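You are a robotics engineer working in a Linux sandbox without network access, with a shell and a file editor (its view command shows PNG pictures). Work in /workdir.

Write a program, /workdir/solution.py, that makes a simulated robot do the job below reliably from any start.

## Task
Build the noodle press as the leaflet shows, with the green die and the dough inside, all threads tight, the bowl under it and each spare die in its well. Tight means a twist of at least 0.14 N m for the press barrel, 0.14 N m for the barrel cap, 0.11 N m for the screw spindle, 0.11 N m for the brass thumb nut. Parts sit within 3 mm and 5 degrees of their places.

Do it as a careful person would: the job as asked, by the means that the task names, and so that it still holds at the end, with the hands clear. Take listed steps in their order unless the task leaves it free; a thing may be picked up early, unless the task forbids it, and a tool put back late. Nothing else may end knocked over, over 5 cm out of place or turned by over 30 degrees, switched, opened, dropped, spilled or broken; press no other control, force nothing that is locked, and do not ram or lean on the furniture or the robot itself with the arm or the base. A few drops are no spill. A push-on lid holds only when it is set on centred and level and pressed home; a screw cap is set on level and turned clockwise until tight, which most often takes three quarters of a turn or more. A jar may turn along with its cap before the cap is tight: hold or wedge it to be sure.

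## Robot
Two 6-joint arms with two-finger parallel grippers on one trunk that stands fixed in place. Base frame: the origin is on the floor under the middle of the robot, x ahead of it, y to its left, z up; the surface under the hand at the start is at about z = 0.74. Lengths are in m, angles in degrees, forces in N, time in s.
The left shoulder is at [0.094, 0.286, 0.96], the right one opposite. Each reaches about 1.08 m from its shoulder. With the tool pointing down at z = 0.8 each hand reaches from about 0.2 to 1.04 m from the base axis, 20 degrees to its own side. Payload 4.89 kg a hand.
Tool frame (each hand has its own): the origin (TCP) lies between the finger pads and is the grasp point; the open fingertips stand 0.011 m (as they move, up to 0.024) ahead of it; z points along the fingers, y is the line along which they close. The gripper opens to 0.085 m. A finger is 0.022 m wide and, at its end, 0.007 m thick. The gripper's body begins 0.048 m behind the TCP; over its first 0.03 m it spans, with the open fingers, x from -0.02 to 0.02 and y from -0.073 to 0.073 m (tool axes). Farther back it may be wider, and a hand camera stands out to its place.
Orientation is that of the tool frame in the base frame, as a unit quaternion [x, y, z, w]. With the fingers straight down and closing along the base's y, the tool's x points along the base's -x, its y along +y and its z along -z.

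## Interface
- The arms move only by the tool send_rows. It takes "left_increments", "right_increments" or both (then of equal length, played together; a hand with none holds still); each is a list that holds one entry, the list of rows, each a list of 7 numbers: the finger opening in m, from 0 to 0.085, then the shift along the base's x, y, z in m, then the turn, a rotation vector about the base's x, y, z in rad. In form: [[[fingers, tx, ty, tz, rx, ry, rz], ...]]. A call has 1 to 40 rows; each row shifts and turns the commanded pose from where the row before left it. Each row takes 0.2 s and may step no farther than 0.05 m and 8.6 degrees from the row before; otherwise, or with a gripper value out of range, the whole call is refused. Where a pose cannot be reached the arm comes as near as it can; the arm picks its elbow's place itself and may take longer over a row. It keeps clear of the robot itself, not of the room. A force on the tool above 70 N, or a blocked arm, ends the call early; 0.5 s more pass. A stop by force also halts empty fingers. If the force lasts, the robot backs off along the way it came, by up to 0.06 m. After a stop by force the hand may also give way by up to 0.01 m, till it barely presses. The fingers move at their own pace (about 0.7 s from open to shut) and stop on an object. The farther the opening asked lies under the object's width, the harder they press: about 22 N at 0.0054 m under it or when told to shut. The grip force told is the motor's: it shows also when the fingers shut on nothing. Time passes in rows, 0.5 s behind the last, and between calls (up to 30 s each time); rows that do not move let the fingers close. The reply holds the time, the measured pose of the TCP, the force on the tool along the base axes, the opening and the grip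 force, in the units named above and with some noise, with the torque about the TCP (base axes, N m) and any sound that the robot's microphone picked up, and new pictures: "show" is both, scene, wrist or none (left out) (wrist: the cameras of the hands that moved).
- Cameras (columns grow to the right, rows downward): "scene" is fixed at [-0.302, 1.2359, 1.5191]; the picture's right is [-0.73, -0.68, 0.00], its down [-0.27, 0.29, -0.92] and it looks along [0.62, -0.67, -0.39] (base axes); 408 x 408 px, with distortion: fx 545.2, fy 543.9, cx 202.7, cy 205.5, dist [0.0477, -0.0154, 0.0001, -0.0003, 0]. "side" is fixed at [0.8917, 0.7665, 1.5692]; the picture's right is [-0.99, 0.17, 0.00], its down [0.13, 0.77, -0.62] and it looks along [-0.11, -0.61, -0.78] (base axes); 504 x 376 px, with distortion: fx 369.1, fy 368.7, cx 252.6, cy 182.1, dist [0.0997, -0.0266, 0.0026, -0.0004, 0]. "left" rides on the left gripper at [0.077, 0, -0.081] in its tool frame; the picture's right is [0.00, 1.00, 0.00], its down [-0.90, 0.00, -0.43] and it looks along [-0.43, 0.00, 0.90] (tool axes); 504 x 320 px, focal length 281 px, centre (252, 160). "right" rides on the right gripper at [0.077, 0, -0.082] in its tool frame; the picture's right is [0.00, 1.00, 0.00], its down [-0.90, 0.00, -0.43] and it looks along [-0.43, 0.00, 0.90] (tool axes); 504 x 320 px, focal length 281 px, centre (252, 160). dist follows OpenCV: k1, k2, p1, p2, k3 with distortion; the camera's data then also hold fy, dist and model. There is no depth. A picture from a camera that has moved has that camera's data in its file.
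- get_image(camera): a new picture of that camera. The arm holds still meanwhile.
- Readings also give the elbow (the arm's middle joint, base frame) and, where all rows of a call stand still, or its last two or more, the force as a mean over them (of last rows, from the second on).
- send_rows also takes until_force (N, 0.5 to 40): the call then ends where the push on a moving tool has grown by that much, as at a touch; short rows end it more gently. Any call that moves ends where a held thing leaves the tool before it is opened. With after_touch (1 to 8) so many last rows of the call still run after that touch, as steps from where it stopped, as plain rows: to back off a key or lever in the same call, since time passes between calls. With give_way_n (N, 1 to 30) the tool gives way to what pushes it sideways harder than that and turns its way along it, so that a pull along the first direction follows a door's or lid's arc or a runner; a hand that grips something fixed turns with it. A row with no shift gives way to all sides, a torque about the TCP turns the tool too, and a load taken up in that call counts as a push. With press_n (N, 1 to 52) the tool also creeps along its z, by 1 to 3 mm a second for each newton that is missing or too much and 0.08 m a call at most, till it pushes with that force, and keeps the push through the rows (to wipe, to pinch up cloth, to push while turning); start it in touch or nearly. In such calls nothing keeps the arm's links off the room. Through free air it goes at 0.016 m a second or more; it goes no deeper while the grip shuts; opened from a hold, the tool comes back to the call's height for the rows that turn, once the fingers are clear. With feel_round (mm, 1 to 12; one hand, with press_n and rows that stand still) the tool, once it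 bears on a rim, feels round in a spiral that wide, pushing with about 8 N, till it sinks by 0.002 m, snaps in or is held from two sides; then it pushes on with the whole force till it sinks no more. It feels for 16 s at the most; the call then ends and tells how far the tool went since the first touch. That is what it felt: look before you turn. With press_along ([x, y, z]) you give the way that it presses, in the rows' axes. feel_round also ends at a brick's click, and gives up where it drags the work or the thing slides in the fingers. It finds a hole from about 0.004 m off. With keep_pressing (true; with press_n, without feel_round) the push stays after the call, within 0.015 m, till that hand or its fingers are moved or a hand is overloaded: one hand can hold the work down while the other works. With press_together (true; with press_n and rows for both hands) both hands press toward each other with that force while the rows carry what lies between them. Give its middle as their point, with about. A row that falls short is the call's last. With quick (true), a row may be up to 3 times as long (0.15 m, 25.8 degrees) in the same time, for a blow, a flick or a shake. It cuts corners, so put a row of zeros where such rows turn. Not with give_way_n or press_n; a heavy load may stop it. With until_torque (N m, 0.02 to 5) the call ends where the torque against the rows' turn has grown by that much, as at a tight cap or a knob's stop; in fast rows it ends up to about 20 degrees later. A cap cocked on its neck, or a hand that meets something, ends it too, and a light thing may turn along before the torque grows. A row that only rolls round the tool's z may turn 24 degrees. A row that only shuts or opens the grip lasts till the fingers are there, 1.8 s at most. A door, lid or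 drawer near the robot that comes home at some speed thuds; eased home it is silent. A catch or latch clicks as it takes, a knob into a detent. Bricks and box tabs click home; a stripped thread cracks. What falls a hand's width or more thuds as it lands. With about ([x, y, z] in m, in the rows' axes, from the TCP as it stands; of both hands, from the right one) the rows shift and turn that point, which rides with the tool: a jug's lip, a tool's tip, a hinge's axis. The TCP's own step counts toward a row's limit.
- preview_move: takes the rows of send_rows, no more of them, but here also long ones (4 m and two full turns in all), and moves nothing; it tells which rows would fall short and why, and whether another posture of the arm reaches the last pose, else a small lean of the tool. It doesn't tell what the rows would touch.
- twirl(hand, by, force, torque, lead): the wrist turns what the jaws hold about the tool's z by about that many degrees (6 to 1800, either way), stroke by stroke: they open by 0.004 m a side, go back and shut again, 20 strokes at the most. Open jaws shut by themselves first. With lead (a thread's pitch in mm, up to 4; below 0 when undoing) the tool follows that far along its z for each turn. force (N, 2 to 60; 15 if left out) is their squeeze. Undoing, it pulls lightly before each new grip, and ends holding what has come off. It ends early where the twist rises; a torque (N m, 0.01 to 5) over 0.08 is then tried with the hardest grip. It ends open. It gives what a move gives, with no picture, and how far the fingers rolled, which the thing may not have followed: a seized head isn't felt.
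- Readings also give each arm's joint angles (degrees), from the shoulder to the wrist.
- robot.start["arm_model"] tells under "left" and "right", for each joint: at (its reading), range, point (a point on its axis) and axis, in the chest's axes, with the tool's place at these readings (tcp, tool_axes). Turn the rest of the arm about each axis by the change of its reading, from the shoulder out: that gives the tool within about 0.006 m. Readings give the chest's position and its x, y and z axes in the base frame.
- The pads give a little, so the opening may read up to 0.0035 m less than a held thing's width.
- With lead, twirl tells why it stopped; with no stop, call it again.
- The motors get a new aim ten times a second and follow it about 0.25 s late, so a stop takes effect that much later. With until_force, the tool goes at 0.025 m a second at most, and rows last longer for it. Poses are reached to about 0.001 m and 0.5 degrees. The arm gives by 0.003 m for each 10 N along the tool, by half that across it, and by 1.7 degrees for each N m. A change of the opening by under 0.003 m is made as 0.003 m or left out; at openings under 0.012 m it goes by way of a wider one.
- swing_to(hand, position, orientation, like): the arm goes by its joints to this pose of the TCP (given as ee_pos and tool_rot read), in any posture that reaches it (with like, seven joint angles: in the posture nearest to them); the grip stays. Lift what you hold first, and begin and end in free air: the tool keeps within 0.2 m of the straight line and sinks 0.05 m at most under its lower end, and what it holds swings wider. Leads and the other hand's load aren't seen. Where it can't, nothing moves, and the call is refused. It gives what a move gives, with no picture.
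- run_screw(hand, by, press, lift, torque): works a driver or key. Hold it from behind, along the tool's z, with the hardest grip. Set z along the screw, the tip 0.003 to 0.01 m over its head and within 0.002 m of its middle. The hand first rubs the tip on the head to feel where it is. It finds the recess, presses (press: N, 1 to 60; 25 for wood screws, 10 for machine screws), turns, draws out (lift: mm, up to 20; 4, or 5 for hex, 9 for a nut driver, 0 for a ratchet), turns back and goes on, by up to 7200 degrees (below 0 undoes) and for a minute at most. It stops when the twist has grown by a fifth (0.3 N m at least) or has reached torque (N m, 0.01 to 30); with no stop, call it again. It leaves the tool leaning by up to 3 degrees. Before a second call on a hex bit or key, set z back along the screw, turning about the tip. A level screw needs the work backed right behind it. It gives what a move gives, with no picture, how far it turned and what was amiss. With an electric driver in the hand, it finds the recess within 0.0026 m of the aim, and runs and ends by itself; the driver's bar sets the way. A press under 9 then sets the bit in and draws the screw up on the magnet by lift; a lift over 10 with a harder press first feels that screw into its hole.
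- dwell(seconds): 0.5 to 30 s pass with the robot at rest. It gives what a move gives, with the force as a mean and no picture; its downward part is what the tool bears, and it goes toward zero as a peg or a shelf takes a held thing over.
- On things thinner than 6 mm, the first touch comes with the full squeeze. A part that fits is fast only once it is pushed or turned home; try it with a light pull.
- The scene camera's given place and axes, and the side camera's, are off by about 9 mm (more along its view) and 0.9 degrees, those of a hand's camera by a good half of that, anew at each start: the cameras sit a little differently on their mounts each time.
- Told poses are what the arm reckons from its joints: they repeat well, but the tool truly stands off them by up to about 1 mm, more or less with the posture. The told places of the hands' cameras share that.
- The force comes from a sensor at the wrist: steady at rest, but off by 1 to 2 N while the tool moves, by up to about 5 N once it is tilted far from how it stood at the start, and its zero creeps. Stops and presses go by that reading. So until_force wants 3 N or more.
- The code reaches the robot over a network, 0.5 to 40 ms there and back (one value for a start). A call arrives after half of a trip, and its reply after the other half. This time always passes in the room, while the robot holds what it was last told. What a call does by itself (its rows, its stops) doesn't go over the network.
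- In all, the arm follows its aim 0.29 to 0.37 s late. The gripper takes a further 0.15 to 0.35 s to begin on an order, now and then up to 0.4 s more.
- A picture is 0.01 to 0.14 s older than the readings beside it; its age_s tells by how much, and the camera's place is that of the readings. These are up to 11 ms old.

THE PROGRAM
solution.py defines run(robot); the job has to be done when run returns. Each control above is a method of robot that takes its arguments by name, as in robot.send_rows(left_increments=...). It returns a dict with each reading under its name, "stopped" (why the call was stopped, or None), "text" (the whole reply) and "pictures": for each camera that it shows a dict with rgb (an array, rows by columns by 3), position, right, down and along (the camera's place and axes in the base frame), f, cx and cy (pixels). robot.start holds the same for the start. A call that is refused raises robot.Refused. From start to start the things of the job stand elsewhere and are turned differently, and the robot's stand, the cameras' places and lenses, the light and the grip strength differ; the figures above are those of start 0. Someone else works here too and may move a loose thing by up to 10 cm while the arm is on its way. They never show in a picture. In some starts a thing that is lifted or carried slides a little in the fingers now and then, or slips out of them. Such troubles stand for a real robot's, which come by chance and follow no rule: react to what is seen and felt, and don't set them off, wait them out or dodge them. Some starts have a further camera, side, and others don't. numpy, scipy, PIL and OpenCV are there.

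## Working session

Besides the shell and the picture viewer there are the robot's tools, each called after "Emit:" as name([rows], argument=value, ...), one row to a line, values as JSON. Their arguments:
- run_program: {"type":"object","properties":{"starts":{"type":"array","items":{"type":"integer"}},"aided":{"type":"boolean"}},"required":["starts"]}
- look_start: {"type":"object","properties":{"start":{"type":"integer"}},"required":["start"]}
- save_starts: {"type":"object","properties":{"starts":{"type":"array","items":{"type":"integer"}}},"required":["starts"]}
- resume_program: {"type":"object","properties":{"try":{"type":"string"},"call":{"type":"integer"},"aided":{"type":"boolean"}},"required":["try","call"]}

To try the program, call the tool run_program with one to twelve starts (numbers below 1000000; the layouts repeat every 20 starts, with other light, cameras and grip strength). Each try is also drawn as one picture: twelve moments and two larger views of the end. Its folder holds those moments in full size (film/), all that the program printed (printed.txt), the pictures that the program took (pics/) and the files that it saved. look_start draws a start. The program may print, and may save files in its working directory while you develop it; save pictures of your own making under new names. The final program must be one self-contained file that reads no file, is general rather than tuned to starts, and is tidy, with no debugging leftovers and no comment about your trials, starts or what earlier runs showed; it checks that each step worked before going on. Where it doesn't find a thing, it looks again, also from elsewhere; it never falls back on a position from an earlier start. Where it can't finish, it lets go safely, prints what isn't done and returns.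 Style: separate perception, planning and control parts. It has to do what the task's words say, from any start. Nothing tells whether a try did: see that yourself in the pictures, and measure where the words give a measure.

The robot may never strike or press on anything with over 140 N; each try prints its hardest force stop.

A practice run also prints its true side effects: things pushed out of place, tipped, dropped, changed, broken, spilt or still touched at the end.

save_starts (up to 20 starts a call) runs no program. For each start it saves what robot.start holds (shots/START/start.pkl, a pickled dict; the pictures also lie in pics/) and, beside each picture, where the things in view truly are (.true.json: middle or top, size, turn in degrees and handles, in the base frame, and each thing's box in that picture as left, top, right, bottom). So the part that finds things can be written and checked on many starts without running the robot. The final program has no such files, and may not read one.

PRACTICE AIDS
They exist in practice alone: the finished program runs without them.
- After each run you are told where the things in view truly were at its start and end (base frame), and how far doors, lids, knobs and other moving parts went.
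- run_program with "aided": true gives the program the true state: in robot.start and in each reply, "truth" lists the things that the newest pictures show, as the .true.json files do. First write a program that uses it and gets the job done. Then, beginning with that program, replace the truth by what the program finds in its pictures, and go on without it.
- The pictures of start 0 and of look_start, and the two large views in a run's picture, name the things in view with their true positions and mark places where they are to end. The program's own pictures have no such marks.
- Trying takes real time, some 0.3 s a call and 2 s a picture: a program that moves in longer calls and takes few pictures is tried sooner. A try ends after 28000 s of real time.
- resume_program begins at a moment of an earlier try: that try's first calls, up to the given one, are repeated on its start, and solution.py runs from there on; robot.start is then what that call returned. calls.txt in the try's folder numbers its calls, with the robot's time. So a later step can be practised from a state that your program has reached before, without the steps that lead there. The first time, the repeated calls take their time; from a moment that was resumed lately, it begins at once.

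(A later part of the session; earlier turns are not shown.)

```bash
cd /workdir; cat src/85_fitting.py src/90_job.py src/65_leaflet.py src/35_fit.py
```

```text
# ----------------------------------------------------------------------------
# Control: the ways in which a part goes home
# ----------------------------------------------------------------------------
class Fitter(Carrier):
    TORQUE = 0.26           # with room to spare over the twist that counts as tight

    def __init__(self, arms, scene, planner, lookout):
        super().__init__(arms, scene, planner, lookout)
        self.tight = set()

    def foot(self):
        """The height of the load's foot over the table, in millimetres."""
        arm = self.arms.out
        return ((arm.pose @ arm.load.in_hand)[2, 3] - self.scene.table) / MM

    def lower_to(self, height, force=3.0):
        """Lowers the load until its foot is at that height or touches. Returns whether it touched."""
        arm = self.arms.out
        return arm.feel_toward(raised(arm.aim, (height - self.foot()) * MM), force)

    def set(self, step):
        """Sets a die into its recess."""
        self.fetch(step)
        if self.lower_to(step.home - 4) and self.foot() > step.home + 1.6:
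            self.arms.out.feel_round(6, 4)
        if abs(self.foot() - step.home) > 2.6:
            raise Mishap(f'the {step.thing.name} does not go in')
        self.let_go(step.place(self.scene))

    def feed(self, step):
        """Lowers a part into the barrel as far as the fingers allow, sees that it is in, and lets it go."""
        self.fetch(step)
        arm, aimed_at = self.arms.out, step.place(self.scene)
        if self.lower_to(step.touch) and not step.thing.soft:
            arm.feel_round(5, 3)
            self.lower_to(step.touch)
        self.lookout.look(arm, STAND)
        if (self.foot() > step.touch + 7 or STAND in self.scene.lost
                or level_distance(aimed_at, step.place(self.scene)) > 4 * MM):
            raise Mishap(f'the {step.thing.name} does not go in')
        self.let_go(step.place(self.scene))

    def key(self, step):
        """Lowers the wheel on to the square and turns it clockwise. It sinks as the corners come into line."""
        self.fetch(step)
        arm = self.arms.out
        self.lower_to(step.home - 3)
        if self.foot() > step.touch + 8:
            arm.feel_round(4, 3)
            self.lower_to(step.home - 3)
        for force in (4, 7, 7):
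            arm.press(force)
        heights = [self.foot()]
        for _ in range(KEY_TURN // 5):
            sunk, stalled = max(step.touch, *heights) - self.foot(), self.foot() > min(heights[-2:]) - 0.2
            if sunk > 2.6 or (sunk > 1.2 and stalled) or abs(arm.felt[5]) > 0.12:
                if self.push_home(step):
                    wheel = arm.pose @ arm.load.in_hand
                    return self.let_go(pose(step.place(self.scene)[:3, 3], turn('z', bearing(wheel[:3, 0]))))
                if abs(arm.felt[5]) > 0.12:
                    break
            heights.append(self.foot())
            arm.press(4, -5)
        raise Mishap('the wheel does not go on to its square')

    def push_home(self, step):
        """Pushes firmly and yields to the twist that the corners give. Returns whether the load is down."""
        arm = self.arms.out
        for force in (6, 9, 12, 12, 12, 12):
            if self.foot() > step.home + 2.5:
                arm.press(force, 2.5 * np.sign(arm.felt[5]) * (abs(arm.felt[5]) > 0.03))
        return self.foot() <= step.home + 2.5

    def screw(self, step):
        """Sets a part on its thread, unless it sits there already, and turns it until it is tight."""
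        self.tight.discard(step.thing)
        resumed = self.regrip(step)
        turned, stopped = 0 if resumed else self.start_thread(step), ''
        arm, needed = self.arms.out, (step.touch - step.home) / step.pitch * 360
        arm.press(3)
        arm.load, arm.grip = None, None
        self.scene.put(step.thing, step.place(self.scene))
        while not stopped and turned < needed + 700:
            rolled, stopped = arm.twirl(np.clip(needed + 300 - turned, 360, 1800), step.pitch, self.TORQUE)
            turned += max(rolled, 60)
        if 'twist' in stopped and (resumed or turned > 0.7 * needed):
            self.tight.add(step.thing)
        self.draw_back()

    def regrip(self, step):
        """Takes hold of a part that its thread holds already. Returns False if the part is elsewhere."""
        leg = step.is_near_home(self.scene) and self.approach(step.thing, step.berths)
        if not leg or leg.berth not in step.berths:
            return False
        if self.grasp(step.thing, leg):
            raise Mishap(f'the {step.thing.name} lay loose on its thread')
        return True

    def start_thread(self, step):
        """Sets a part on and turns it until it holds against a light pull. Returns how far it was turned."""
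        self.fetch(step)
        arm = self.arms.out
        self.lower_to(step.touch - 4)
        if self.foot() > step.touch + 2.2:
            arm.feel_round(5, 3)
        for turned in range(30, START_TURN + 1, 30) if abs(self.foot() - step.touch) < 3.5 else ():
            arm.press(4)
            arm.press(4, -30)
            if not arm.lifts(5 * MM, force=9.0):
                return turned
            self.lower_to(step.touch - 4)
        raise Mishap(f'the {step.thing.name} does not take its thread')

    def slide(self, step):
        """Brings the bowl in under the bridge, sets it down and pushes it against the pins."""
        if not step.is_near_home(self.scene):
            _, before, under, down = self.fetch(step)
            arm = self.arms.out
            if arm.feel_toward(before, 4.0, 4 * MM):
                raise Mishap('the bowl met something before the stand')
            if arm.feel_toward(under, 4.0, 4 * MM):
                arm.glide(before)
                raise Mishap('the bowl met something under the bridge')
            arm.feel_toward(raised(down, -3 * MM))
            self.let_go(pose([*(arm.pose @ arm.load.in_hand)[:2, 3], step.place(self.scene)[2, 3]]))
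        push = self.planner.bowl_push([arm.space for arm in self.arms.in_turn()])
        if push is None:
            raise Mishap('there is no room to push the bowl home')
        arm, tools = self.arms.use(push[0]), push[1]
        arm.jaws = PUSH_OPENING
        arm.travel(raised(tools[0], 0.03))
        if arm.feel_toward(tools[0], 5.0, 4 * MM):
            raise Mishap('the fingers met something behind the bowl')
        arm.probe(tools, 6.0)
        self.scene.put(BOWL, step.place(self.scene))
        reached = int(np.argmin([separation(tool, arm.aim) for tool in tools]))
        arm.follow(tools[max(reached - 6, 0):reached][::-1] or tools[:1])
        self.draw_back()


# ----------------------------------------------------------------------------
# The job: every step is done, checked, and tried anew if it went wrong
# ----------------------------------------------------------------------------
class Job:
    TABLE = 0.74
    ATTEMPTS = 12

    def __init__(self, robot):
        self.scene = Scene(self.TABLE)
        self.arms = Arms(robot, self.scene)
        self.lookout = Lookout(self.arms, self.scene)
        planner = Planner(self.scene, [arm.space for arm in self.arms.both])
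        self.fitter = Fitter(self.arms, self.scene, planner, self.lookout)

    def build(self):
        """Follows the leaflet, then checks once more the parts that nothing holds in their places."""
        self.insist(self.lookout.begin)
        for step in STEPS:
            self.insist(self.do, step)
        for step in STEPS:
            if step.thing in (*SPARE_DIES, BOWL):
                self.scene.mounted.remove(step.thing)
                self.insist(self.do, step)

    def insist(self, action, *arguments):
        for _ in range(self.ATTEMPTS):
            try:
                self.fitter.free_hands()
                return action(*arguments)
            except Mishap as mishap:
                print(f'Trouble: {mishap}')
                with contextlib.suppress(Mishap):
                    self.fitter.recover(mishap)
        raise Mishap('the trouble persists')

    def do(self, step):
        """Fits a part, unless it is in its place already."""
        self.lookout.find_lost(step.thing)
        if not (step.is_near_home(self.scene) and self.is_done(step)):
            self.fitter.draw_stand_near()
            getattr(self.fitter, step.fitting)(step)
            if not self.is_done(step):
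                raise Mishap(f'the {step.thing.name} is not fast in its place')
        self.scene.mounted.append(step.thing)

    def is_done(self, step):
        return self.lookout.sees_home(step) and (not step.pitch or step.thing in self.fitter.tight)

    def finish(self):
        """Leaves both hands empty and clear of the press."""
        for action in (self.fitter.free_hands, self.fitter.lay_down, lambda: self.arms.park(self.arms.out)):
            with contextlib.suppress(Mishap):
                action()


def run(robot):
    job = Job(robot)
    try:
        job.build()
    except Exception as error:
        print(f'Giving up: {error}')
    job.finish()
    undone = [step.thing.name for step in STEPS if step.thing not in job.scene.mounted]
    print('Not done: ' + ', '.join(undone) if undone else 'The noodle press is built.')
# ----------------------------------------------------------------------------
# Planning: the leaflet's steps. Heights are those of a part's foot over the table, in millimetres
# ----------------------------------------------------------------------------
@dataclass
class Step:
    thing: Thing
    fitting: str            # how the part goes home
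    at: tuple               # where on the stand
    entry: float            # from here it comes straight down
    touch: float            # here it first bears on the press, or is let go
    home: float
    pitch: float = 0.0

    def spot(self, height, y=0.0, yaw=0.0):
        return pose(np.array([self.at[0], self.at[1] + y, height]) * MM, turn('z', yaw))

    def place(self, scene):
        return scene.places[STAND] @ self.spot(self.home)

    def is_near_home(self, scene):
        """Whether the part is over its place or, if it slides in, on the board in line with it."""
        if self.thing not in scene.places:
            return False
        x, y, z = (inverse(self.place(scene)) @ scene.places[self.thing])[:3, 3] / MM
        if self.fitting == 'slide':
            return abs(x) < 12 and -70 < y < 5 and abs(z) < 10
        return np.hypot(x, y) < 6 and -5 < z < self.entry - self.home + 5

    @property
    def leeway(self):
        """How the part can be off its place after it has been fitted."""
        if self.touch == self.home:
            return Leeway(0.02 if self.fitting == 'slide' else 5 * MM)
        return Leeway(1 * MM, self.thing.period / 2, lift=0.012)

    def accepts(self, home, place):
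        too_high = max(4.5, (self.touch - self.home) / 2) * MM
        return level_distance(home, place) < 2.6 * MM and abs(place[2, 3] - home[2, 3]) < too_high

    @cached_property
    def berths(self):
        if self.fitting == 'slide':
            return [Berth([self.spot(self.entry + 30, -93), self.spot(self.entry, -93), self.spot(self.entry, stop),
                           self.spot(self.home, stop)], STAND) for stop in (-25, -35, -45, -55)]
        lowest = self.touch if self.fitting == 'feed' else self.home
        yaw = -{'key': KEY_TURN, 'screw': START_TURN}.get(self.fitting, 0)
        return [Berth([self.spot(self.entry), self.spot(lowest, yaw=yaw)], STAND, from_above=True)]


START_TURN = 90             # the most that a part is turned before its thread holds
KEY_TURN = 110              # the most that the wheel is turned to find its square
STEPS = [*(Step(die, 'set', WELLS_AT[die.name], 34, 16, 16) for die in SPARE_DIES),
         Step(BOWL, 'slide', COLLAR_AT, 27, 20, 20),
         Step(GREEN_DIE, 'set', COLLAR_AT, 114, 97, 97),
         Step(BARREL, 'screw', COLLAR_AT, 124, 98.3, 89, pitch=3),
         Step(DOUGH, 'feed', COLLAR_AT, 194, 158, 109),
         Step(PISTON, 'feed', COLLAR_AT, 194, 166.6, 151),
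         Step(CAP, 'screw', COLLAR_AT, 194, 178.4, 169, pitch=3),
         Step(SPINDLE, 'screw', COLLAR_AT, 207, 192.8, 181, pitch=4),
         Step(WHEEL, 'key', COLLAR_AT, 279, 257, 247.7),
         Step(NUT, 'screw', COLLAR_AT, 278, 267.8, 260, pitch=1.3)]


# ----------------------------------------------------------------------------
# Perception: fitting a thing's edges to pictures
# ----------------------------------------------------------------------------
class Scene:
    """Where the things are known to be. Mounted parts ride with the stand."""

    def __init__(self, table):
        self.table = table
        self.top = None
        self.places = {}
        self.mounted = []
        self.lost = {}      # for each thing that has gone astray, the points at which to look first

    def put(self, thing, place):
        if thing is STAND and self.mounted:
            shift = place @ inverse(self.places[STAND])
            self.places.update({part: shift @ self.places[part] for part in self.mounted})
        self.places[thing] = place
        self.lost.pop(thing, None)

    def lose(self, thing, *likely):
        self.lost[thing] = [*likely, thing.middle(self.places[thing])]
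        if thing not in (STAND, LEAFLET):
            del self.places[thing]

    def supposing(self, thing, place):
        """The scene as it would stand with a thing at another place."""
        scene = Scene(self.table)
        scene.places = {**self.places, thing: place}
        return scene

    def on_stand(self, at, height):
        return self.places[STAND] @ pose(np.array([*at, height]) * MM)

    def ground_at(self, point):
        """The stand for a point over its board, None for one over the table."""
        x, y, _ = np.abs(apply(inverse(self.places[STAND]), point))
        return STAND if x < STAND.shape.corners[:, 0].max() and y < STAND.shape.corners[:, 1].max() else None

    def group(self, thing):
        """The shapes that move as one with a thing, each with its pose in the thing's frame."""
        riders = self.mounted if thing is STAND else []
        return [(thing.shape, np.eye(4))] + [(part.shape, inverse(self.places[STAND]) @ self.places[part])
                                             for part in riders]

    def others(self, thing):
        apart = [thing, *self.lost] + (self.mounted if thing is STAND or STAND in self.lost else [])
        return [(other.shape, place) for other, place in self.places.items() if other not in apart]


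@dataclass
class Leeway:
    """How far a thing may be from where it is expected: a shift along two axes and a turn about the third."""
    shift: float
    turn: float = 0.0
    axes: np.ndarray = None
    lift: float = 0.1 * MM
    tilt: float = 0.01

    def __post_init__(self):
        self.axes = np.eye(3) if self.axes is None else self.axes

    def stiffness(self):
        spread = [self.shift, self.shift, self.lift, *np.radians([self.tilt, self.tilt, self.turn + 0.01])]
        frame = np.kron(np.eye(2), self.axes)
        return frame @ np.diag(1 / np.square(spread)) @ frame.T


def resting_leeway(thing, place, shift):
    """The leeway of a thing that rests on a level surface."""
    return Leeway(shift, np.degrees(0.6 * shift / thing.shape.radius) if thing.period or is_tilted(place) else 0.0)


@dataclass
class Sighting:
    place: np.ndarray
    support: float      # the share of the edges in view that the pictures confirm
    seen: float         # the share of the edges that is in view, in the best picture


class Outline:
    """The edges that one view would show of a thing that is at about this place."""

    def __init__(self, view, thing, place, scene):
        self.view, self.hub = view, thing.shape.middle
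        group = scene.group(thing)
        screens = [(shape, place @ relative) for shape, relative in group] + scene.others(thing)
        columns, whole = [], 0.0
        for shape, relative in group:
            points, tangents, weights = shape.visible_edges(apply(inverse(place @ relative), view.eye))
            whole += weights.sum()
            points, tangents = apply(relative, points), tangents @ relative[:3, :3].T
            world = apply(place, points)
            seen = view.shows(world)
            for screen, at in screens:
                if screen is not shape and seen.any() and self.in_line(screen, at, thing, place):
                    seen[seen] = ~screen.hides(apply(inverse(at), world[seen]), apply(inverse(at), view.eye))
            columns.append((points[seen], tangents[seen], weights[seen]))
        self.points, self.tangents, self.weights = (np.concatenate(column) for column in zip(*columns))
        self.seen = self.weights.sum() / max(whole, 1e-6)

    def in_line(self, screen, at, thing, place):
        first, second = apply(at, screen.middle) - self.view.eye, thing.middle(place) - self.view.eye
        widths = [screen.radius / np.linalg.norm(first), thing.shape.radius / np.linalg.norm(second)]
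        return np.radians(angle_between(first, second)) < np.arcsin(np.minimum(widths, 1)).sum()

    def votes(self, place, shifts):
        """How well the picture's edges agree with the outline, for each shift of the place."""
        view, every = self.view, len(self.points) // 160 + 1
        points = apply(place, self.points[::every])
        normals = view.normals(points, self.tangents[::every] @ place[:3, :3].T)
        layers = np.round(np.arctan2(normals[:, 1], normals[:, 0]) / np.pi * view.DIRECTIONS).astype(np.int32)
        local = apply(inverse(view.pose), points).astype(np.float32)
        moves = (shifts @ view.pose[:3, :3]).astype(np.float32)
        scale = view.focal / np.maximum(local[:, 2] + moves[:, 2:], 0.01)
        columns, rows = (np.clip((local[:, k] + moves[:, k, None]) * scale + float(view.centre[k] + 0.5),
                                 0, int(view.size[k] - 1)).astype(np.int32) for k in (0, 1))
        return view.edge_maps[layers % view.DIRECTIONS, rows, columns] @ (every * self.weights[::every])

    def match(self, place, reach):
        """Finds the picture's edge beside every point, at most reach pixels away."""
        points = apply(place, self.points)
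        pixels = self.view.project(points)
        self.normals = self.view.normals(points, self.tangents @ place[:3, :3].T)
        offsets = steps(reach + 0.5, 0.25)
        probes = (pixels[:, None] + offsets[:, None] * self.normals[:, None]).astype(np.float32)
        profiles = cv2.remap(self.view.image, probes[..., 0], probes[..., 1], cv2.INTER_CUBIC,
                             borderMode=cv2.BORDER_REPLICATE)
        slopes, offsets = np.linalg.norm(profiles[:, 4:] - profiles[:, :-4], axis=2), offsets[2:-2]
        best = (slopes * np.exp(-0.5 * (offsets / reach) ** 2)).argmax(axis=1)
        strength = slopes[np.arange(len(best)), best] * (best > 0) * (best < len(offsets) - 1)
        self.found = pixels + offsets[best, None] * self.normals
        self.clarity = strength ** 2 / (strength ** 2 + 8 ** 2)

    def equations(self, place, tolerance):
        """The matches' misses and weights, and how the misses follow a twist of the thing and of the camera."""
        view, world = self.view, apply(place, self.points)
        local = apply(inverse(view.pose), world)
        misses = np.sum(self.normals * (self.found - view.pixels(local)), axis=1)
        weights = self.weights * self.clarity / (1 + (misses / tolerance) ** 2)
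        inward = -np.sum(self.normals * local[:, :2], axis=1) / local[:, 2]
        by_local = np.c_[self.normals, inward] * view.focal / local[:, 2:]
        by_world = by_local @ view.pose[:3, :3].T
        by_thing = np.c_[by_world, np.cross(world - apply(place, self.hub), by_world)]
        return misses, weights, by_thing, -np.c_[by_local, np.cross(local, by_local)]


def nudged(thing, place, step):
    return shifted(turned_about(place, thing.middle(place), twist(step)[:3, :3]), step[:3])


def outlines_of(views, thing, place, scene):
    outlines = [Outline(view, thing, place, scene) for view in views]
    return [outline for outline in outlines if len(outline.points) >= 8]


def support_of(outlines, place):
    for outline in outlines:
        outline.match(place, 2.0)
    confirmed = sum(outline.equations(place, 1.0)[1].sum() for outline in outlines)
    return confirmed / max(sum(outline.weights.sum() for outline in outlines), 1e-6)


def align(views, thing, guess, scene, leeway):
    """The place within the leeway at which the outline gathers the most votes."""
    pixel = min(np.linalg.norm(thing.middle(guess) - view.eye) / view.focal for view in views)
    reach = steps(leeway.shift, max(1.5 * pixel, leeway.shift / 14))
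    lifts = steps(leeway.lift, 4 * MM) if leeway.lift > 2 * MM else [0.0]
    shifts = lattice(reach, reach, lifts) @ leeway.axes.T
    outlines, best, most = outlines_of(views, thing, guess, scene), guess, 0.0
    for angle in steps(leeway.turn, np.degrees(2.5 * pixel / thing.shape.radius)) if outlines else ():
        place = turned_about(guess, thing.middle(guess), turn(leeway.axes[:, 2], angle))
        votes = sum(outline.votes(place, shifts) for outline in outlines)
        if votes.max() > most:
            best, most = shifted(place, shifts[votes.argmax()]), votes.max()
    return best


def locate(views, thing, guess, scene, leeway):
    """Fits a thing near the guess: first by votes, then by least squares on the matched edges."""
    place = align(views, thing, guess, scene, leeway)
    stiffness, total = leeway.stiffness(), np.zeros(6)
    for reaches in ((3.0, 2.5), (2.0, 1.5, 1.5)):
        outlines = outlines_of(views, thing, place, scene)
        if not outlines:
            return Sighting(place, 0.0, 0.0)
        for reach in reaches:
            normal, pull = stiffness.copy(), -stiffness @ total
            for outline in outlines:
                outline.match(place, reach)
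                misses, weights, by_thing, _ = outline.equations(place, 0.4 * reach)
                normal += by_thing.T @ (weights[:, None] * by_thing) / EDGE_REDUNDANCY
                pull += by_thing.T @ (weights * misses) / EDGE_REDUNDANCY
            step = np.linalg.solve(normal, pull)
            place, total = nudged(thing, place, step), total + step
    return Sighting(place, support_of(outlines, place), max(outline.seen for outline in outlines))


EDGE_REDUNDANCY = 4.0


def calibrate(camera, views, scene):
    """Finds the camera's mount and the stand's place from views all round the stand. Returns the worst support."""
    place = scene.places[STAND]
    outlines = []
    for view in views:
        own = locate([view], STAND, place, scene, Leeway(0.024, 2.5, lift=0.024, tilt=1.0)).place
        for outline in outlines_of([view], STAND, own, scene):
            outline.match(own, 2.0)
            outlines.append(outline)
    stiffness = np.diag(1 / np.square([0.05, 0.05, 1e-5, 1e-5, 1e-5, 0.1, 0.005, 0.005, 0.005, 0.01, 0.01, 0.01]))
    total = np.zeros(12)
    for tolerance in (30, 10, 4, 2, 1.2, 1.0, 0.8, 0.6, 0.6):
        normal, pull = stiffness.copy(), -stiffness @ total
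        for outline in outlines:
            if tolerance < 2:
                outline.match(place, 2.5 * tolerance)
            misses, weights, by_thing, by_mount = outline.equations(place, tolerance)
            slopes = np.c_[by_thing, by_mount]
            normal += slopes.T @ (weights[:, None] * slopes) / EDGE_REDUNDANCY
            pull += slopes.T @ (weights * misses) / EDGE_REDUNDANCY
        step = np.linalg.solve(normal, pull)
        place, camera.mount, total = nudged(STAND, place, step[:6]), camera.mount @ twist(step[6:]), total + step
    return place, [support_of([outline], place) for outline in outlines]
```

```bash
cd /workdir; cat src/55_room.py src/60_plan.py
```

```text
# ----------------------------------------------------------------------------
# Planning: the room round a hand, and routes through it
# ----------------------------------------------------------------------------
FAR = 0.05
HAND_BOXES = [((-20, -73, -78), (20, 73, -56)), ((-38, -38, -140), (38, 38, -80)),
              ((30, -19, -118), (99, 19, -84)), ((-58, -22, -123), (-33, 22, -82))]
ARM_RADIUS = 0.06


@lru_cache(maxsize=None)
def hand_surface(opening):
    """Points on the hand, in the tool frame, and the extra room that each of them needs."""
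    groups = []
    for index, (depth, outline) in enumerate(finger_pieces(opening)):
        spacing, extra = (4.0, 0.0) if index < 2 else (10.0, 2.0)
        corners = np.array(outline)
        border = np.vstack([np.linspace(a, b, int(np.linalg.norm(b - a) / spacing) + 1, endpoint=False)
                            for a, b in zip(corners, np.roll(corners, 1, axis=0))])
        points = [(x, side * y, z) for x in steps(depth, 1.9 * spacing) for y, z in border for side in (-1, 1)]
        groups.append((np.array(points), extra))
    for low, high in HAND_BOXES:
        points = lattice(*(np.linspace(a, b, int((b - a) / 18) + 2) for a, b in zip(low, high)))
        groups.append((points[(np.isclose(points, low) | np.isclose(points, high)).any(axis=1)], 4.0))
    return (np.vstack([points for points, _ in groups]) * MM,
            np.concatenate([np.full(len(points), extra) for points, extra in groups]) * MM)


@dataclass
class Load:
    """A thing between the fingers."""
    thing: Thing
    in_hand: np.ndarray     # its pose in the tool frame
    origin: np.ndarray      # its pose before it was taken
    imprint: Imprint
    slid: bool = False
    refusals: int = 0       # how often putting it down has failed

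    def surface(self):
        points = self.thing.shape.corners
        return apply(self.in_hand, points[::len(points) // 150 + 1])


def posture_of(tool, kinematics):
    """A tool pose as position, swing of the fingers from straight down, and yaw within the wrist's range."""
    swing = unit(np.cross(-UP, tool[:3, 2])) * np.radians(angle_between(-UP, tool[:3, 2]))
    yaw, outward = bearing(-Rotation.from_rotvec(-swing).apply(tool[:3, 0])), kinematics.outward(tool[:3, 3])
    return np.r_[tool[:3, 3], swing, outward + wrap(yaw - outward)]


def sweep(first, last, stride):
    """Tool poses from one posture to another, at most stride and 8 degrees apart, easing in and out."""
    change = last - first
    strides = max(np.linalg.norm(change[:3]) / stride, (np.degrees(np.linalg.norm(change[3:6])) + abs(change[6])) / 8)
    speeds = np.ones(int(strides) + 3 if strides > 0.3 else 1)
    speeds[[0, -1]] = 0.5
    postures = first + np.outer(np.cumsum(speeds) / speeds.sum(), change)
    return [pose(p[:3], Rotation.from_rotvec(p[3:6]).as_matrix() @ tool_axes(p[6])) for p in postures]


class Workspace:
    """Tells how near one arm comes to the things of the scene, and finds it a clear way."""
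    CEILING = 0.40
    BACKS = (0.0, 0.04, 0.09)

    def __init__(self, side, kinematics, scene):
        self.side, self.kinematics, self.scene = side, kinematics, scene
        self.sign = 1 if side == 'left' else -1

    def distances(self, points, without=()):
        """How far the points are from the table and the things, counted up to FAR beyond an arm's radius."""
        distances = np.minimum(points[..., 2] - self.scene.table, FAR + ARM_RADIUS)
        low, high = points.reshape(-1, 3).min(axis=0), points.reshape(-1, 3).max(axis=0)
        for thing, place in self.scene.places.items():
            middle, reach = thing.middle(place), thing.shape.radius + FAR + ARM_RADIUS
            if thing not in without and np.linalg.norm(np.clip(middle, low, high) - middle) < reach:
                near = np.linalg.norm(points - middle, axis=-1) < thing.shape.radius + distances
                distances[near] = np.minimum(distances[near], thing.shape.distance(apply(inverse(place), points[near])))
        return distances

    def reached(self, tools):
        return self.kinematics.solve(tools)[0] & (self.sign * tools[:, 1, 3] > -0.3)

    def gaps(self, tools, opening, without=(), load=None):
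        """For each tool pose, the free room at points all over the hand, the arm and the load."""
        points, extra = hand_surface(round(opening, 3))
        if load:
            carried = load.surface()
            points, extra = np.vstack([points, carried]), np.r_[extra, np.zeros(len(carried))]
            without = (*without, load.thing)
        joints = self.kinematics.solve(tools)[2]
        limbs = np.concatenate([joints[:, :-1] + f * np.diff(joints, axis=1) for f in np.linspace(0.2, 1, 5)], axis=1)
        cloud = np.concatenate([points @ tools[:, :3, :3].transpose(0, 2, 1) + tools[:, None, :3, 3], limbs], axis=1)
        return np.minimum(self.distances(cloud, without) - np.r_[extra, np.full(limbs.shape[1], ARM_RADIUS)], FAR)

    def room(self, tools, opening, without=(), load=None):
        """The least gap over some tool poses; negative where one of them is out of reach."""
        tools = np.array(tools)
        return float(self.gaps(tools, opening, without, load).min()) if self.reached(tools).all() else -1.0

    def line(self, start, goal, stride):
        return sweep(posture_of(start, self.kinematics), posture_of(goal, self.kinematics), stride)

    def lifted(self, tool, height):
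        """The pose at that height over this one, drawn toward the shoulder as far as the reach demands."""
        inward = unit((self.kinematics.base - tool[:3, 3]) * [1, 1, 0])
        poses = np.array([shifted(tool, max(height - tool[2, 3], 0) * UP + pull * inward)
                          for pull in np.arange(0, 0.2, 0.015)])
        return poses[self.reached(poses).argmax()]

    def cruising_height(self, start, goal, load):
        """The TCP's height at which the hand passes over all that stands near its way, but for the leaflet."""
        way = np.linspace(start[:2, 3], goal[:2, 3], 12)
        tops = [apply(place, thing.shape.corners)[:, 2].max() for thing, place in self.scene.places.items()
                if thing is not LEAFLET and not (load and thing is load.thing)
                and np.linalg.norm(way - thing.middle(place)[:2], axis=1).min() < thing.shape.radius + 0.15]
        hanging = [0.025] + [-(load.surface() @ tool[2, :3]).min() for tool in (start, goal) if load]
        return max([self.scene.table + 0.04, *tops]) + 0.025 + max(hanging)

    def route(self, start, goal, opening, load=None):
        """Tool poses that lead up, across and down to the goal clear of everything, or None."""
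        lowest = min(start[2, 3], goal[2, 3])
        cruise = max(self.cruising_height(start, goal, load), lowest)
        heights = [cruise, *np.arange(cruise + 0.03, self.scene.table + self.CEILING, 0.03),
                   *np.arange(cruise - 0.02, lowest - 0.02, -0.02)]
        for backs, margin, height in itertools.product((self.BACKS[:1], self.BACKS), (0.022, 0.012, 0.004), heights):
            up = self.ascent(start, height, backs, opening, load, margin)
            down = up and self.ascent(goal, height, backs, opening, load, margin)
            if down and self.passable(up[-1], down[-1], opening, load, margin):
                corners = up + down[::-1]
                return [tool for a, b in zip(corners, corners[1:]) if not np.allclose(a, b)
                        for tool in self.line(a, b, 0.03 if load else 0.045)]
        return None

    def ascent(self, tool, height, backs, opening, load, margin):
        """The corners of a clear way up to a height, which first backs off along the fingers if need be; or None."""
        needed = min(float(self.gaps(tool[None], opening, load=load).min()) - 2 * MM, margin)
        for away in (backed(tool, distance) for distance in backs):
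            corners = [tool, away, self.lifted(away, height)]
            if all(self.passable(a, b, opening, load, needed) for a, b in zip(corners, corners[1:])):
                return corners
        return None

    def passable(self, start, goal, opening, load, needed):
        """Whether the straight way is clear and, once the arm is well within its range, stays there."""
        if np.allclose(start, goal):
            return True
        tools = np.array([start, *self.line(start, goal, 0.012)])
        reached, rolls = self.reached(tools), self.kinematics.solve(tools)[1]
        return ((reached[:-1] <= reached[1:]).all() and np.abs(np.diff(rolls)).max() < 40
                and self.gaps(tools[1:], opening, load=load).min() >= needed)

    def hover(self, tool, opening):
        """The pose on the fingers' line of approach from which the camera has a good view of their goal."""
        poses = [backed(tool, distance) for distance in np.arange(0.02, 0.061, 0.005)]
        clear = list(itertools.takewhile(lambda p: self.room([p], opening) > 1.5 * MM, poses))
        return (clear or poses[:1])[-1]

    def can_leave(self, tool, opening, thing, place):
        """Whether the open hand gets from this pose, past a thing at that place, up into free air."""
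        if not is_tilted(tool):
            return True
        space = Workspace(self.side, self.kinematics, self.scene.supposing(thing, place))
        hover = space.hover(tool, opening)
        return space.ascent(hover, hover[2, 3] + 0.1, self.BACKS, opening, None, 4 * MM) is not None

    def vantages(self, point, distance, slant, yaw):
        """Tool poses from which the camera looks down at a point, beginning at that distance, slant and yaw."""
        for farther, more in itertools.product((1, 1.4, 1.9), (0, 12, 25, -12, 38)):
            for turned in (0, 45, -45, 90, -90, 135, -135):
                axes = tool_axes(self.kinematics.outward(point) + wrap(yaw + turned), slant + more - 25.5)
                yield pose(point - axes @ (CAMERA_AT + farther * distance * CAMERA_ALONG), axes)


# ----------------------------------------------------------------------------
# Planning: how to take a thing and by which legs to bring it to its berth
# ----------------------------------------------------------------------------
PUSH_OPENING = 0.06


@dataclass(eq=False)
class Grip:
    tool: np.ndarray        # the tool's pose in the thing's frame
    width: float
    ajar: float             # the opening with which the fingers come and go
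    cost: float = 0.0


def grip_at(tips, axes, width, cost=0.0, slack=12 * MM):
    """The grip that brings the middle between the fingertips' ends to the point tips."""
    return Grip(pose(np.array(tips) - fingertip_reach(width) * axes[:, 2], axes), width, width + slack, cost)


@lru_cache(maxsize=None)
def grips_of(thing):
    """The ways to hold a thing, the best first. The first is the one from straight above."""
    if thing is STAND:
        return [grip_at(np.array([18, 0, 76]) * MM, turn('y', lean) @ tool_axes(yaw), 60 * MM, lean / 30)
                for lean in (0, 15, 30) for yaw in (0, 180)]
    if thing is BOWL:
        return [grip_at((0, -52 * MM, 28 * MM), turn('x', 9.5) @ turn('y', lean) @ tool_axes(yaw), thing.width,
                        abs(lean) / 30, slack=16 * MM) for lean in (0, 15, -15, 30, -30) for yaw in (0, 180)]
    grips = [grip_at(thing.tips * UP, tool_axes(45 if thing is WHEEL else 0), thing.width, slack=11 * MM)]
    leans = (15, 28, 42, 52, 65, 90, 115, 132, 142)
    for (width, height), lean, depth in itertools.product(thing.waists, leans, (10, 6, 3)):
        for axes in (tool_axes(0, lean), tool_axes(0, -lean)):
            cost = 0.5 + min(lean, 52) / 50 + lean / 400 + (10 - depth) / 8
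            grips.append(grip_at((height * UP + depth * axes[:, 2]) * MM, axes, width * MM, cost))
    return sorted(grips, key=lambda grip: grip.cost)


@dataclass(eq=False)
class Berth:
    """A place to which a thing can be brought, with its way there from free air."""
    way: list               # poses in the support's frame
    support: Thing = None   # what it rests on, if not the table
    from_above: bool = False

    def poses(self, scene):
        return [scene.places[self.support] @ place for place in self.way] if self.support else self.way


@dataclass
class Stance:
    """One arm's hold on a thing at one place. The spin turns the hold about the thing's axis."""
    space: Workspace
    grip: Grip
    spin: float
    cost: float

    def tool(self, place, in_hand=None):
        return place @ pose(rotation=turn('z', self.spin)) @ (self.grip.tool if in_hand is None else inverse(in_hand))


@dataclass
class Leg:
    pick: Stance
    berth: Berth


def table_berth(place):
    return Berth([raised(place, 0.025), place])


HOLDER_BERTH = Berth([pose(40 * MM * UP), pose(HOLDER_FLOOR * UP)], HOLDER)


class Planner:
    """Chooses arm and grip for a thing and, where no single leg will do, a place to put it down in between."""
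    STEEPEST_LEAN = 68

    def __init__(self, scene, spaces):
        self.scene, self.spaces = scene, spaces

    def stance(self, space, thing, grip, way, in_hand=None, now=None):
        """The best spin for a hand that holds the thing all along a way and lets go at its end, or None."""
        spins = np.arange(0, 360, thing.period or 15)
        holds = np.array([Stance(space, grip, spin, 0).tool(np.eye(4), in_hand) for spin in spins])
        tools = way[-1] @ holds
        beyond = pose(2 * MM * unit((way[-1][:3, 3] - space.kinematics.base) * [1, 1, 0]))
        phases = ([(place @ holds, grip.width) for place in reversed(way)]
                  + [(tools @ pose(-distance * UP), grip.ajar) for distance in (0, 0.01, 0.022)])
        fit = -tools[:, 2, 2] > np.cos(np.radians(self.STEEPEST_LEAN))
        costs = (np.abs(space.kinematics.solve(tools)[1]) / 150) ** 4 + 1.5 * (1 + tools[:, 2, 2])
        if now is not None:
            costs += 0.3 * (np.linalg.norm(tools[:, :3, :3] - now[:3, :3], axis=(1, 2)) > 0.18)
        for poses, _ in phases:
            if fit.any():
                fit &= space.reached(poses) & space.reached(beyond @ poses)
        for poses, opening in phases:
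            if fit.any():
                gaps = space.gaps(poses[fit], opening, (thing,))
                costs[fit] += (np.clip(1 - gaps / 0.014, 0, 1) ** 3).sum(axis=1) / 25
                fit[fit] = gaps.min(axis=1) > 0.8 * MM
        for best in np.flatnonzero(fit)[costs[fit].argsort()]:
            if not self.in_own_way(thing, grip) and space.can_leave(tools[best], grip.ajar, thing, way[-1]):
                stretch = np.linalg.norm((tools[best, :3, 3] - space.kinematics.base)[:2])
                return Stance(space, grip, float(spins[best]), float(costs[best] + stretch))
        return None

    @staticmethod
    @lru_cache(maxsize=None)
    def in_own_way(thing, grip):
        """Whether the open hand would touch the very thing that it comes for."""
        points = hand_surface(round(grip.ajar, 3))[0]
        return min(thing.shape.distance(apply(backed(grip.tool, d), points)).min() for d in (0, 0.01, 0.02)) < 0

    def picks(self, thing, place, grips):
        """For each grip and arm that can take the thing at this place, the stance."""
        for grip, space in itertools.product(grips, self.spaces):
            stance = self.stance(space, thing, grip, [raised(place, 0.02), place])
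            if stance:
                yield stance

    def loose(self, but):
        return {other: place for other, place in self.scene.places.items()
                if other not in (but, STAND, *self.scene.mounted)}

    def admits(self, berth, thing):
        """Whether the thing passes all loose things on its way into the berth."""
        points = np.vstack([apply(place, thing.shape.filling[::5]) for place in berth.poses(self.scene)])
        return all(other.shape.distance(apply(inverse(place), points)).min() > 4 * MM
                   for other, place in self.loose(thing).items() if other is not berth.support)

    def best_leg(self, thing, picks, berths):
        best, least = None, np.inf
        berths = [berth for berth in berths if self.admits(berth, thing)]
        for (rank, berth), pick in itertools.product(enumerate(berths), picks):
            cost = pick.cost + pick.grip.cost + 0.4 * rank
            if cost < least and (not berth.from_above or pick.grip is grips_of(thing)[0]):
                drop = self.stance(pick.space, thing, pick.grip, berth.poses(self.scene))
                if drop and cost + drop.cost < least:
                    best, least = Leg(pick, berth), cost + drop.cost
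        return best

    def direct_leg(self, thing, place, berths):
        grips = grips_of(thing)[:1] if berths[0].from_above else grips_of(thing)
        return self.best_leg(thing, list(self.picks(thing, place, grips)), berths)

    def free_spots(self, thing, near):
        """Points of the table with room for the thing and a hand, apart from each other, the handiest first."""
        spots = lattice(np.arange(0.40, 0.84, 0.02), steps(0.46, 0.02), [self.scene.table])
        room = np.full(len(spots), 0.1)
        for other, place in self.scene.places.items():
            for height in (0.004, 0.015, 0.03) if other is not thing else ():
                room = np.minimum(room, other.shape.distance(apply(inverse(place), spots + height * UP)))
        cells = np.round((spots[:, :2] - MAP_CORNER) / MAP_CELL).astype(int)
        inland = cv2.distanceTransform(self.scene.top, cv2.DIST_L2, 3)[cells[:, 1], cells[:, 0]] * MAP_CELL
        costs = np.linalg.norm(spots - near, axis=1) + np.abs(spots[:, 0] - 0.6) - 5 * room
        chosen = []
        for spot in (spots[i] for i in np.argsort(costs) if room[i] > thing.shape.radius + 0.015 and inland[i] > 0.1):
            if all(np.linalg.norm(spot - other) > 0.09 for other in chosen):
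                chosen.append(spot)
        return chosen

    def upright_stops(self, thing, near):
        if thing is SPINDLE:
            return [HOLDER_BERTH] if HOLDER in self.scene.places else []
        yaws = (0, 30, 60) if thing.period else (0,)
        return [table_berth(pose(spot, turn('z', yaw))) for spot in self.free_spots(thing, near) for yaw in yaws]

    def lying_stops(self, thing, near):
        return [table_berth(shifted(resting_pose(thing, 'lying', yaw), spot))
                for spot in (self.free_spots(thing, near) if thing.lying else ()) for yaw in (180, 135, 225, 90, 270)]

    def next_leg(self, thing, berths):
        """The first leg of the shortest chain that ends in one of the berths, or None."""
        place = self.scene.places[thing]
        leg = self.direct_leg(thing, place, berths)
        if leg:
            return leg
        picks = sorted(self.picks(thing, place, grips_of(thing)), key=lambda pick: pick.cost + pick.grip.cost)
        uprights = [stop for stop in self.upright_stops(thing, place[:3, 3])
                    if self.direct_leg(thing, stop.poses(self.scene)[-1], berths)]
        for stop in uprights:
            leg = self.best_leg(thing, picks, [stop])
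            if leg:
                return leg
        for stop in self.lying_stops(thing, place[:3, 3]) if uprights else ():
            leg = self.best_leg(thing, picks, [stop])
            if leg and self.direct_leg(thing, stop.way[-1], uprights[:2]):
                return leg
        return None

    def clearing(self, thing, berths):
        """The part that most crowds a thing or its way in, with stops well away from both; or None."""
        places = [self.scene.places[thing], berths[0].poses(self.scene)[0]]
        middles = np.array([thing.middle(place) for place in places])
        gaps = {other: other.shape.distance(apply(inverse(place), middles)).min()
                for other, place in self.loose(thing).items() if other.width}
        if not gaps or min(gaps.values()) > thing.shape.radius + 0.06:
            return None
        other = min(gaps, key=gaps.get)
        near = self.scene.places[other][:3, 3]
        stops = self.lying_stops(other, near) if other in LIE_AT_FIRST else self.upright_stops(other, near)
        return other, [stop for stop in stops if min(level_distance(stop.way[-1], place) for place in places) > 0.16]

    def stop_for(self, space, load, grip, near):
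        """A berth in which a thing that is in hand can be put down as it was found, or None."""
        uprights, lyings = self.upright_stops(load.thing, near), self.lying_stops(load.thing, near)
        stops = [stop for stop in (uprights + lyings if load.origin[2, 2] > 0.5 else lyings + uprights)
                 if self.stance(space, load.thing, grip, stop.poses(self.scene), load.in_hand)]
        return stops[3 * load.refusals % len(stops)] if stops else None

    def reaches_top(self, stand, spare):
        """Whether a hand gets over the finished press, with that much to spare, if the stand is at this place."""
        top = apply(stand, np.array([*COLLAR_AT, 313]) * MM)
        return any(arm.reaches(pose(top + spare * unit((top - arm.base) * [1, 1, 0]), tool_axes(arm.outward(top))))
                   for arm in (space.kinematics for space in self.spaces))

    def nearer_stand(self):
        """Where the stand is too far away: the shortest free slide that brings it into reach, as a berth."""
        place = self.scene.places[STAND]
        slides = itertools.product(np.arange(0.01, 0.11, 0.01), (180, 150, 210, 125, 235))
        for distance, way in () if self.reaches_top(place, 4 * MM) else slides:
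            berth = Berth([shifted(place, part * distance * heading(way)) for part in (0.5, 1)])
            if self.reaches_top(berth.way[-1], 0.012) and self.direct_leg(STAND, place, [berth]):
                return berth
        return None

    def bowl_push(self, spaces):
        """An arm and its tool poses for pushing the bowl against the pins with both fingers, or None."""
        start = apply(inverse(self.scene.places[STAND]), self.scene.places[BOWL][:3, 3])[1] / MM - 10
        leans = sorted(itertools.product(steps(24, 6), repeat=2), key=lambda pair: np.abs(pair).sum())
        for (first, last), space, yaw in itertools.product(leans, spaces, (90, 270)):
            tools = []
            for y, lean in np.linspace((start, first), (3, last), int((3 - start) / 1.5) + 1):
                axes = turn('x', lean) @ tool_axes(yaw)
                touch = self.scene.on_stand((COLLAR_AT[0], y - 56), 63)
                tools.append(touch @ backed(pose(rotation=axes), fingertip_reach(PUSH_OPENING) - 15 * MM))
            if space.room([raised(tools[0], 0.03), *tools[::3], tools[-1]], PUSH_OPENING, (BOWL,)) > 1.5 * MM:
                return space, tools
        return None
```

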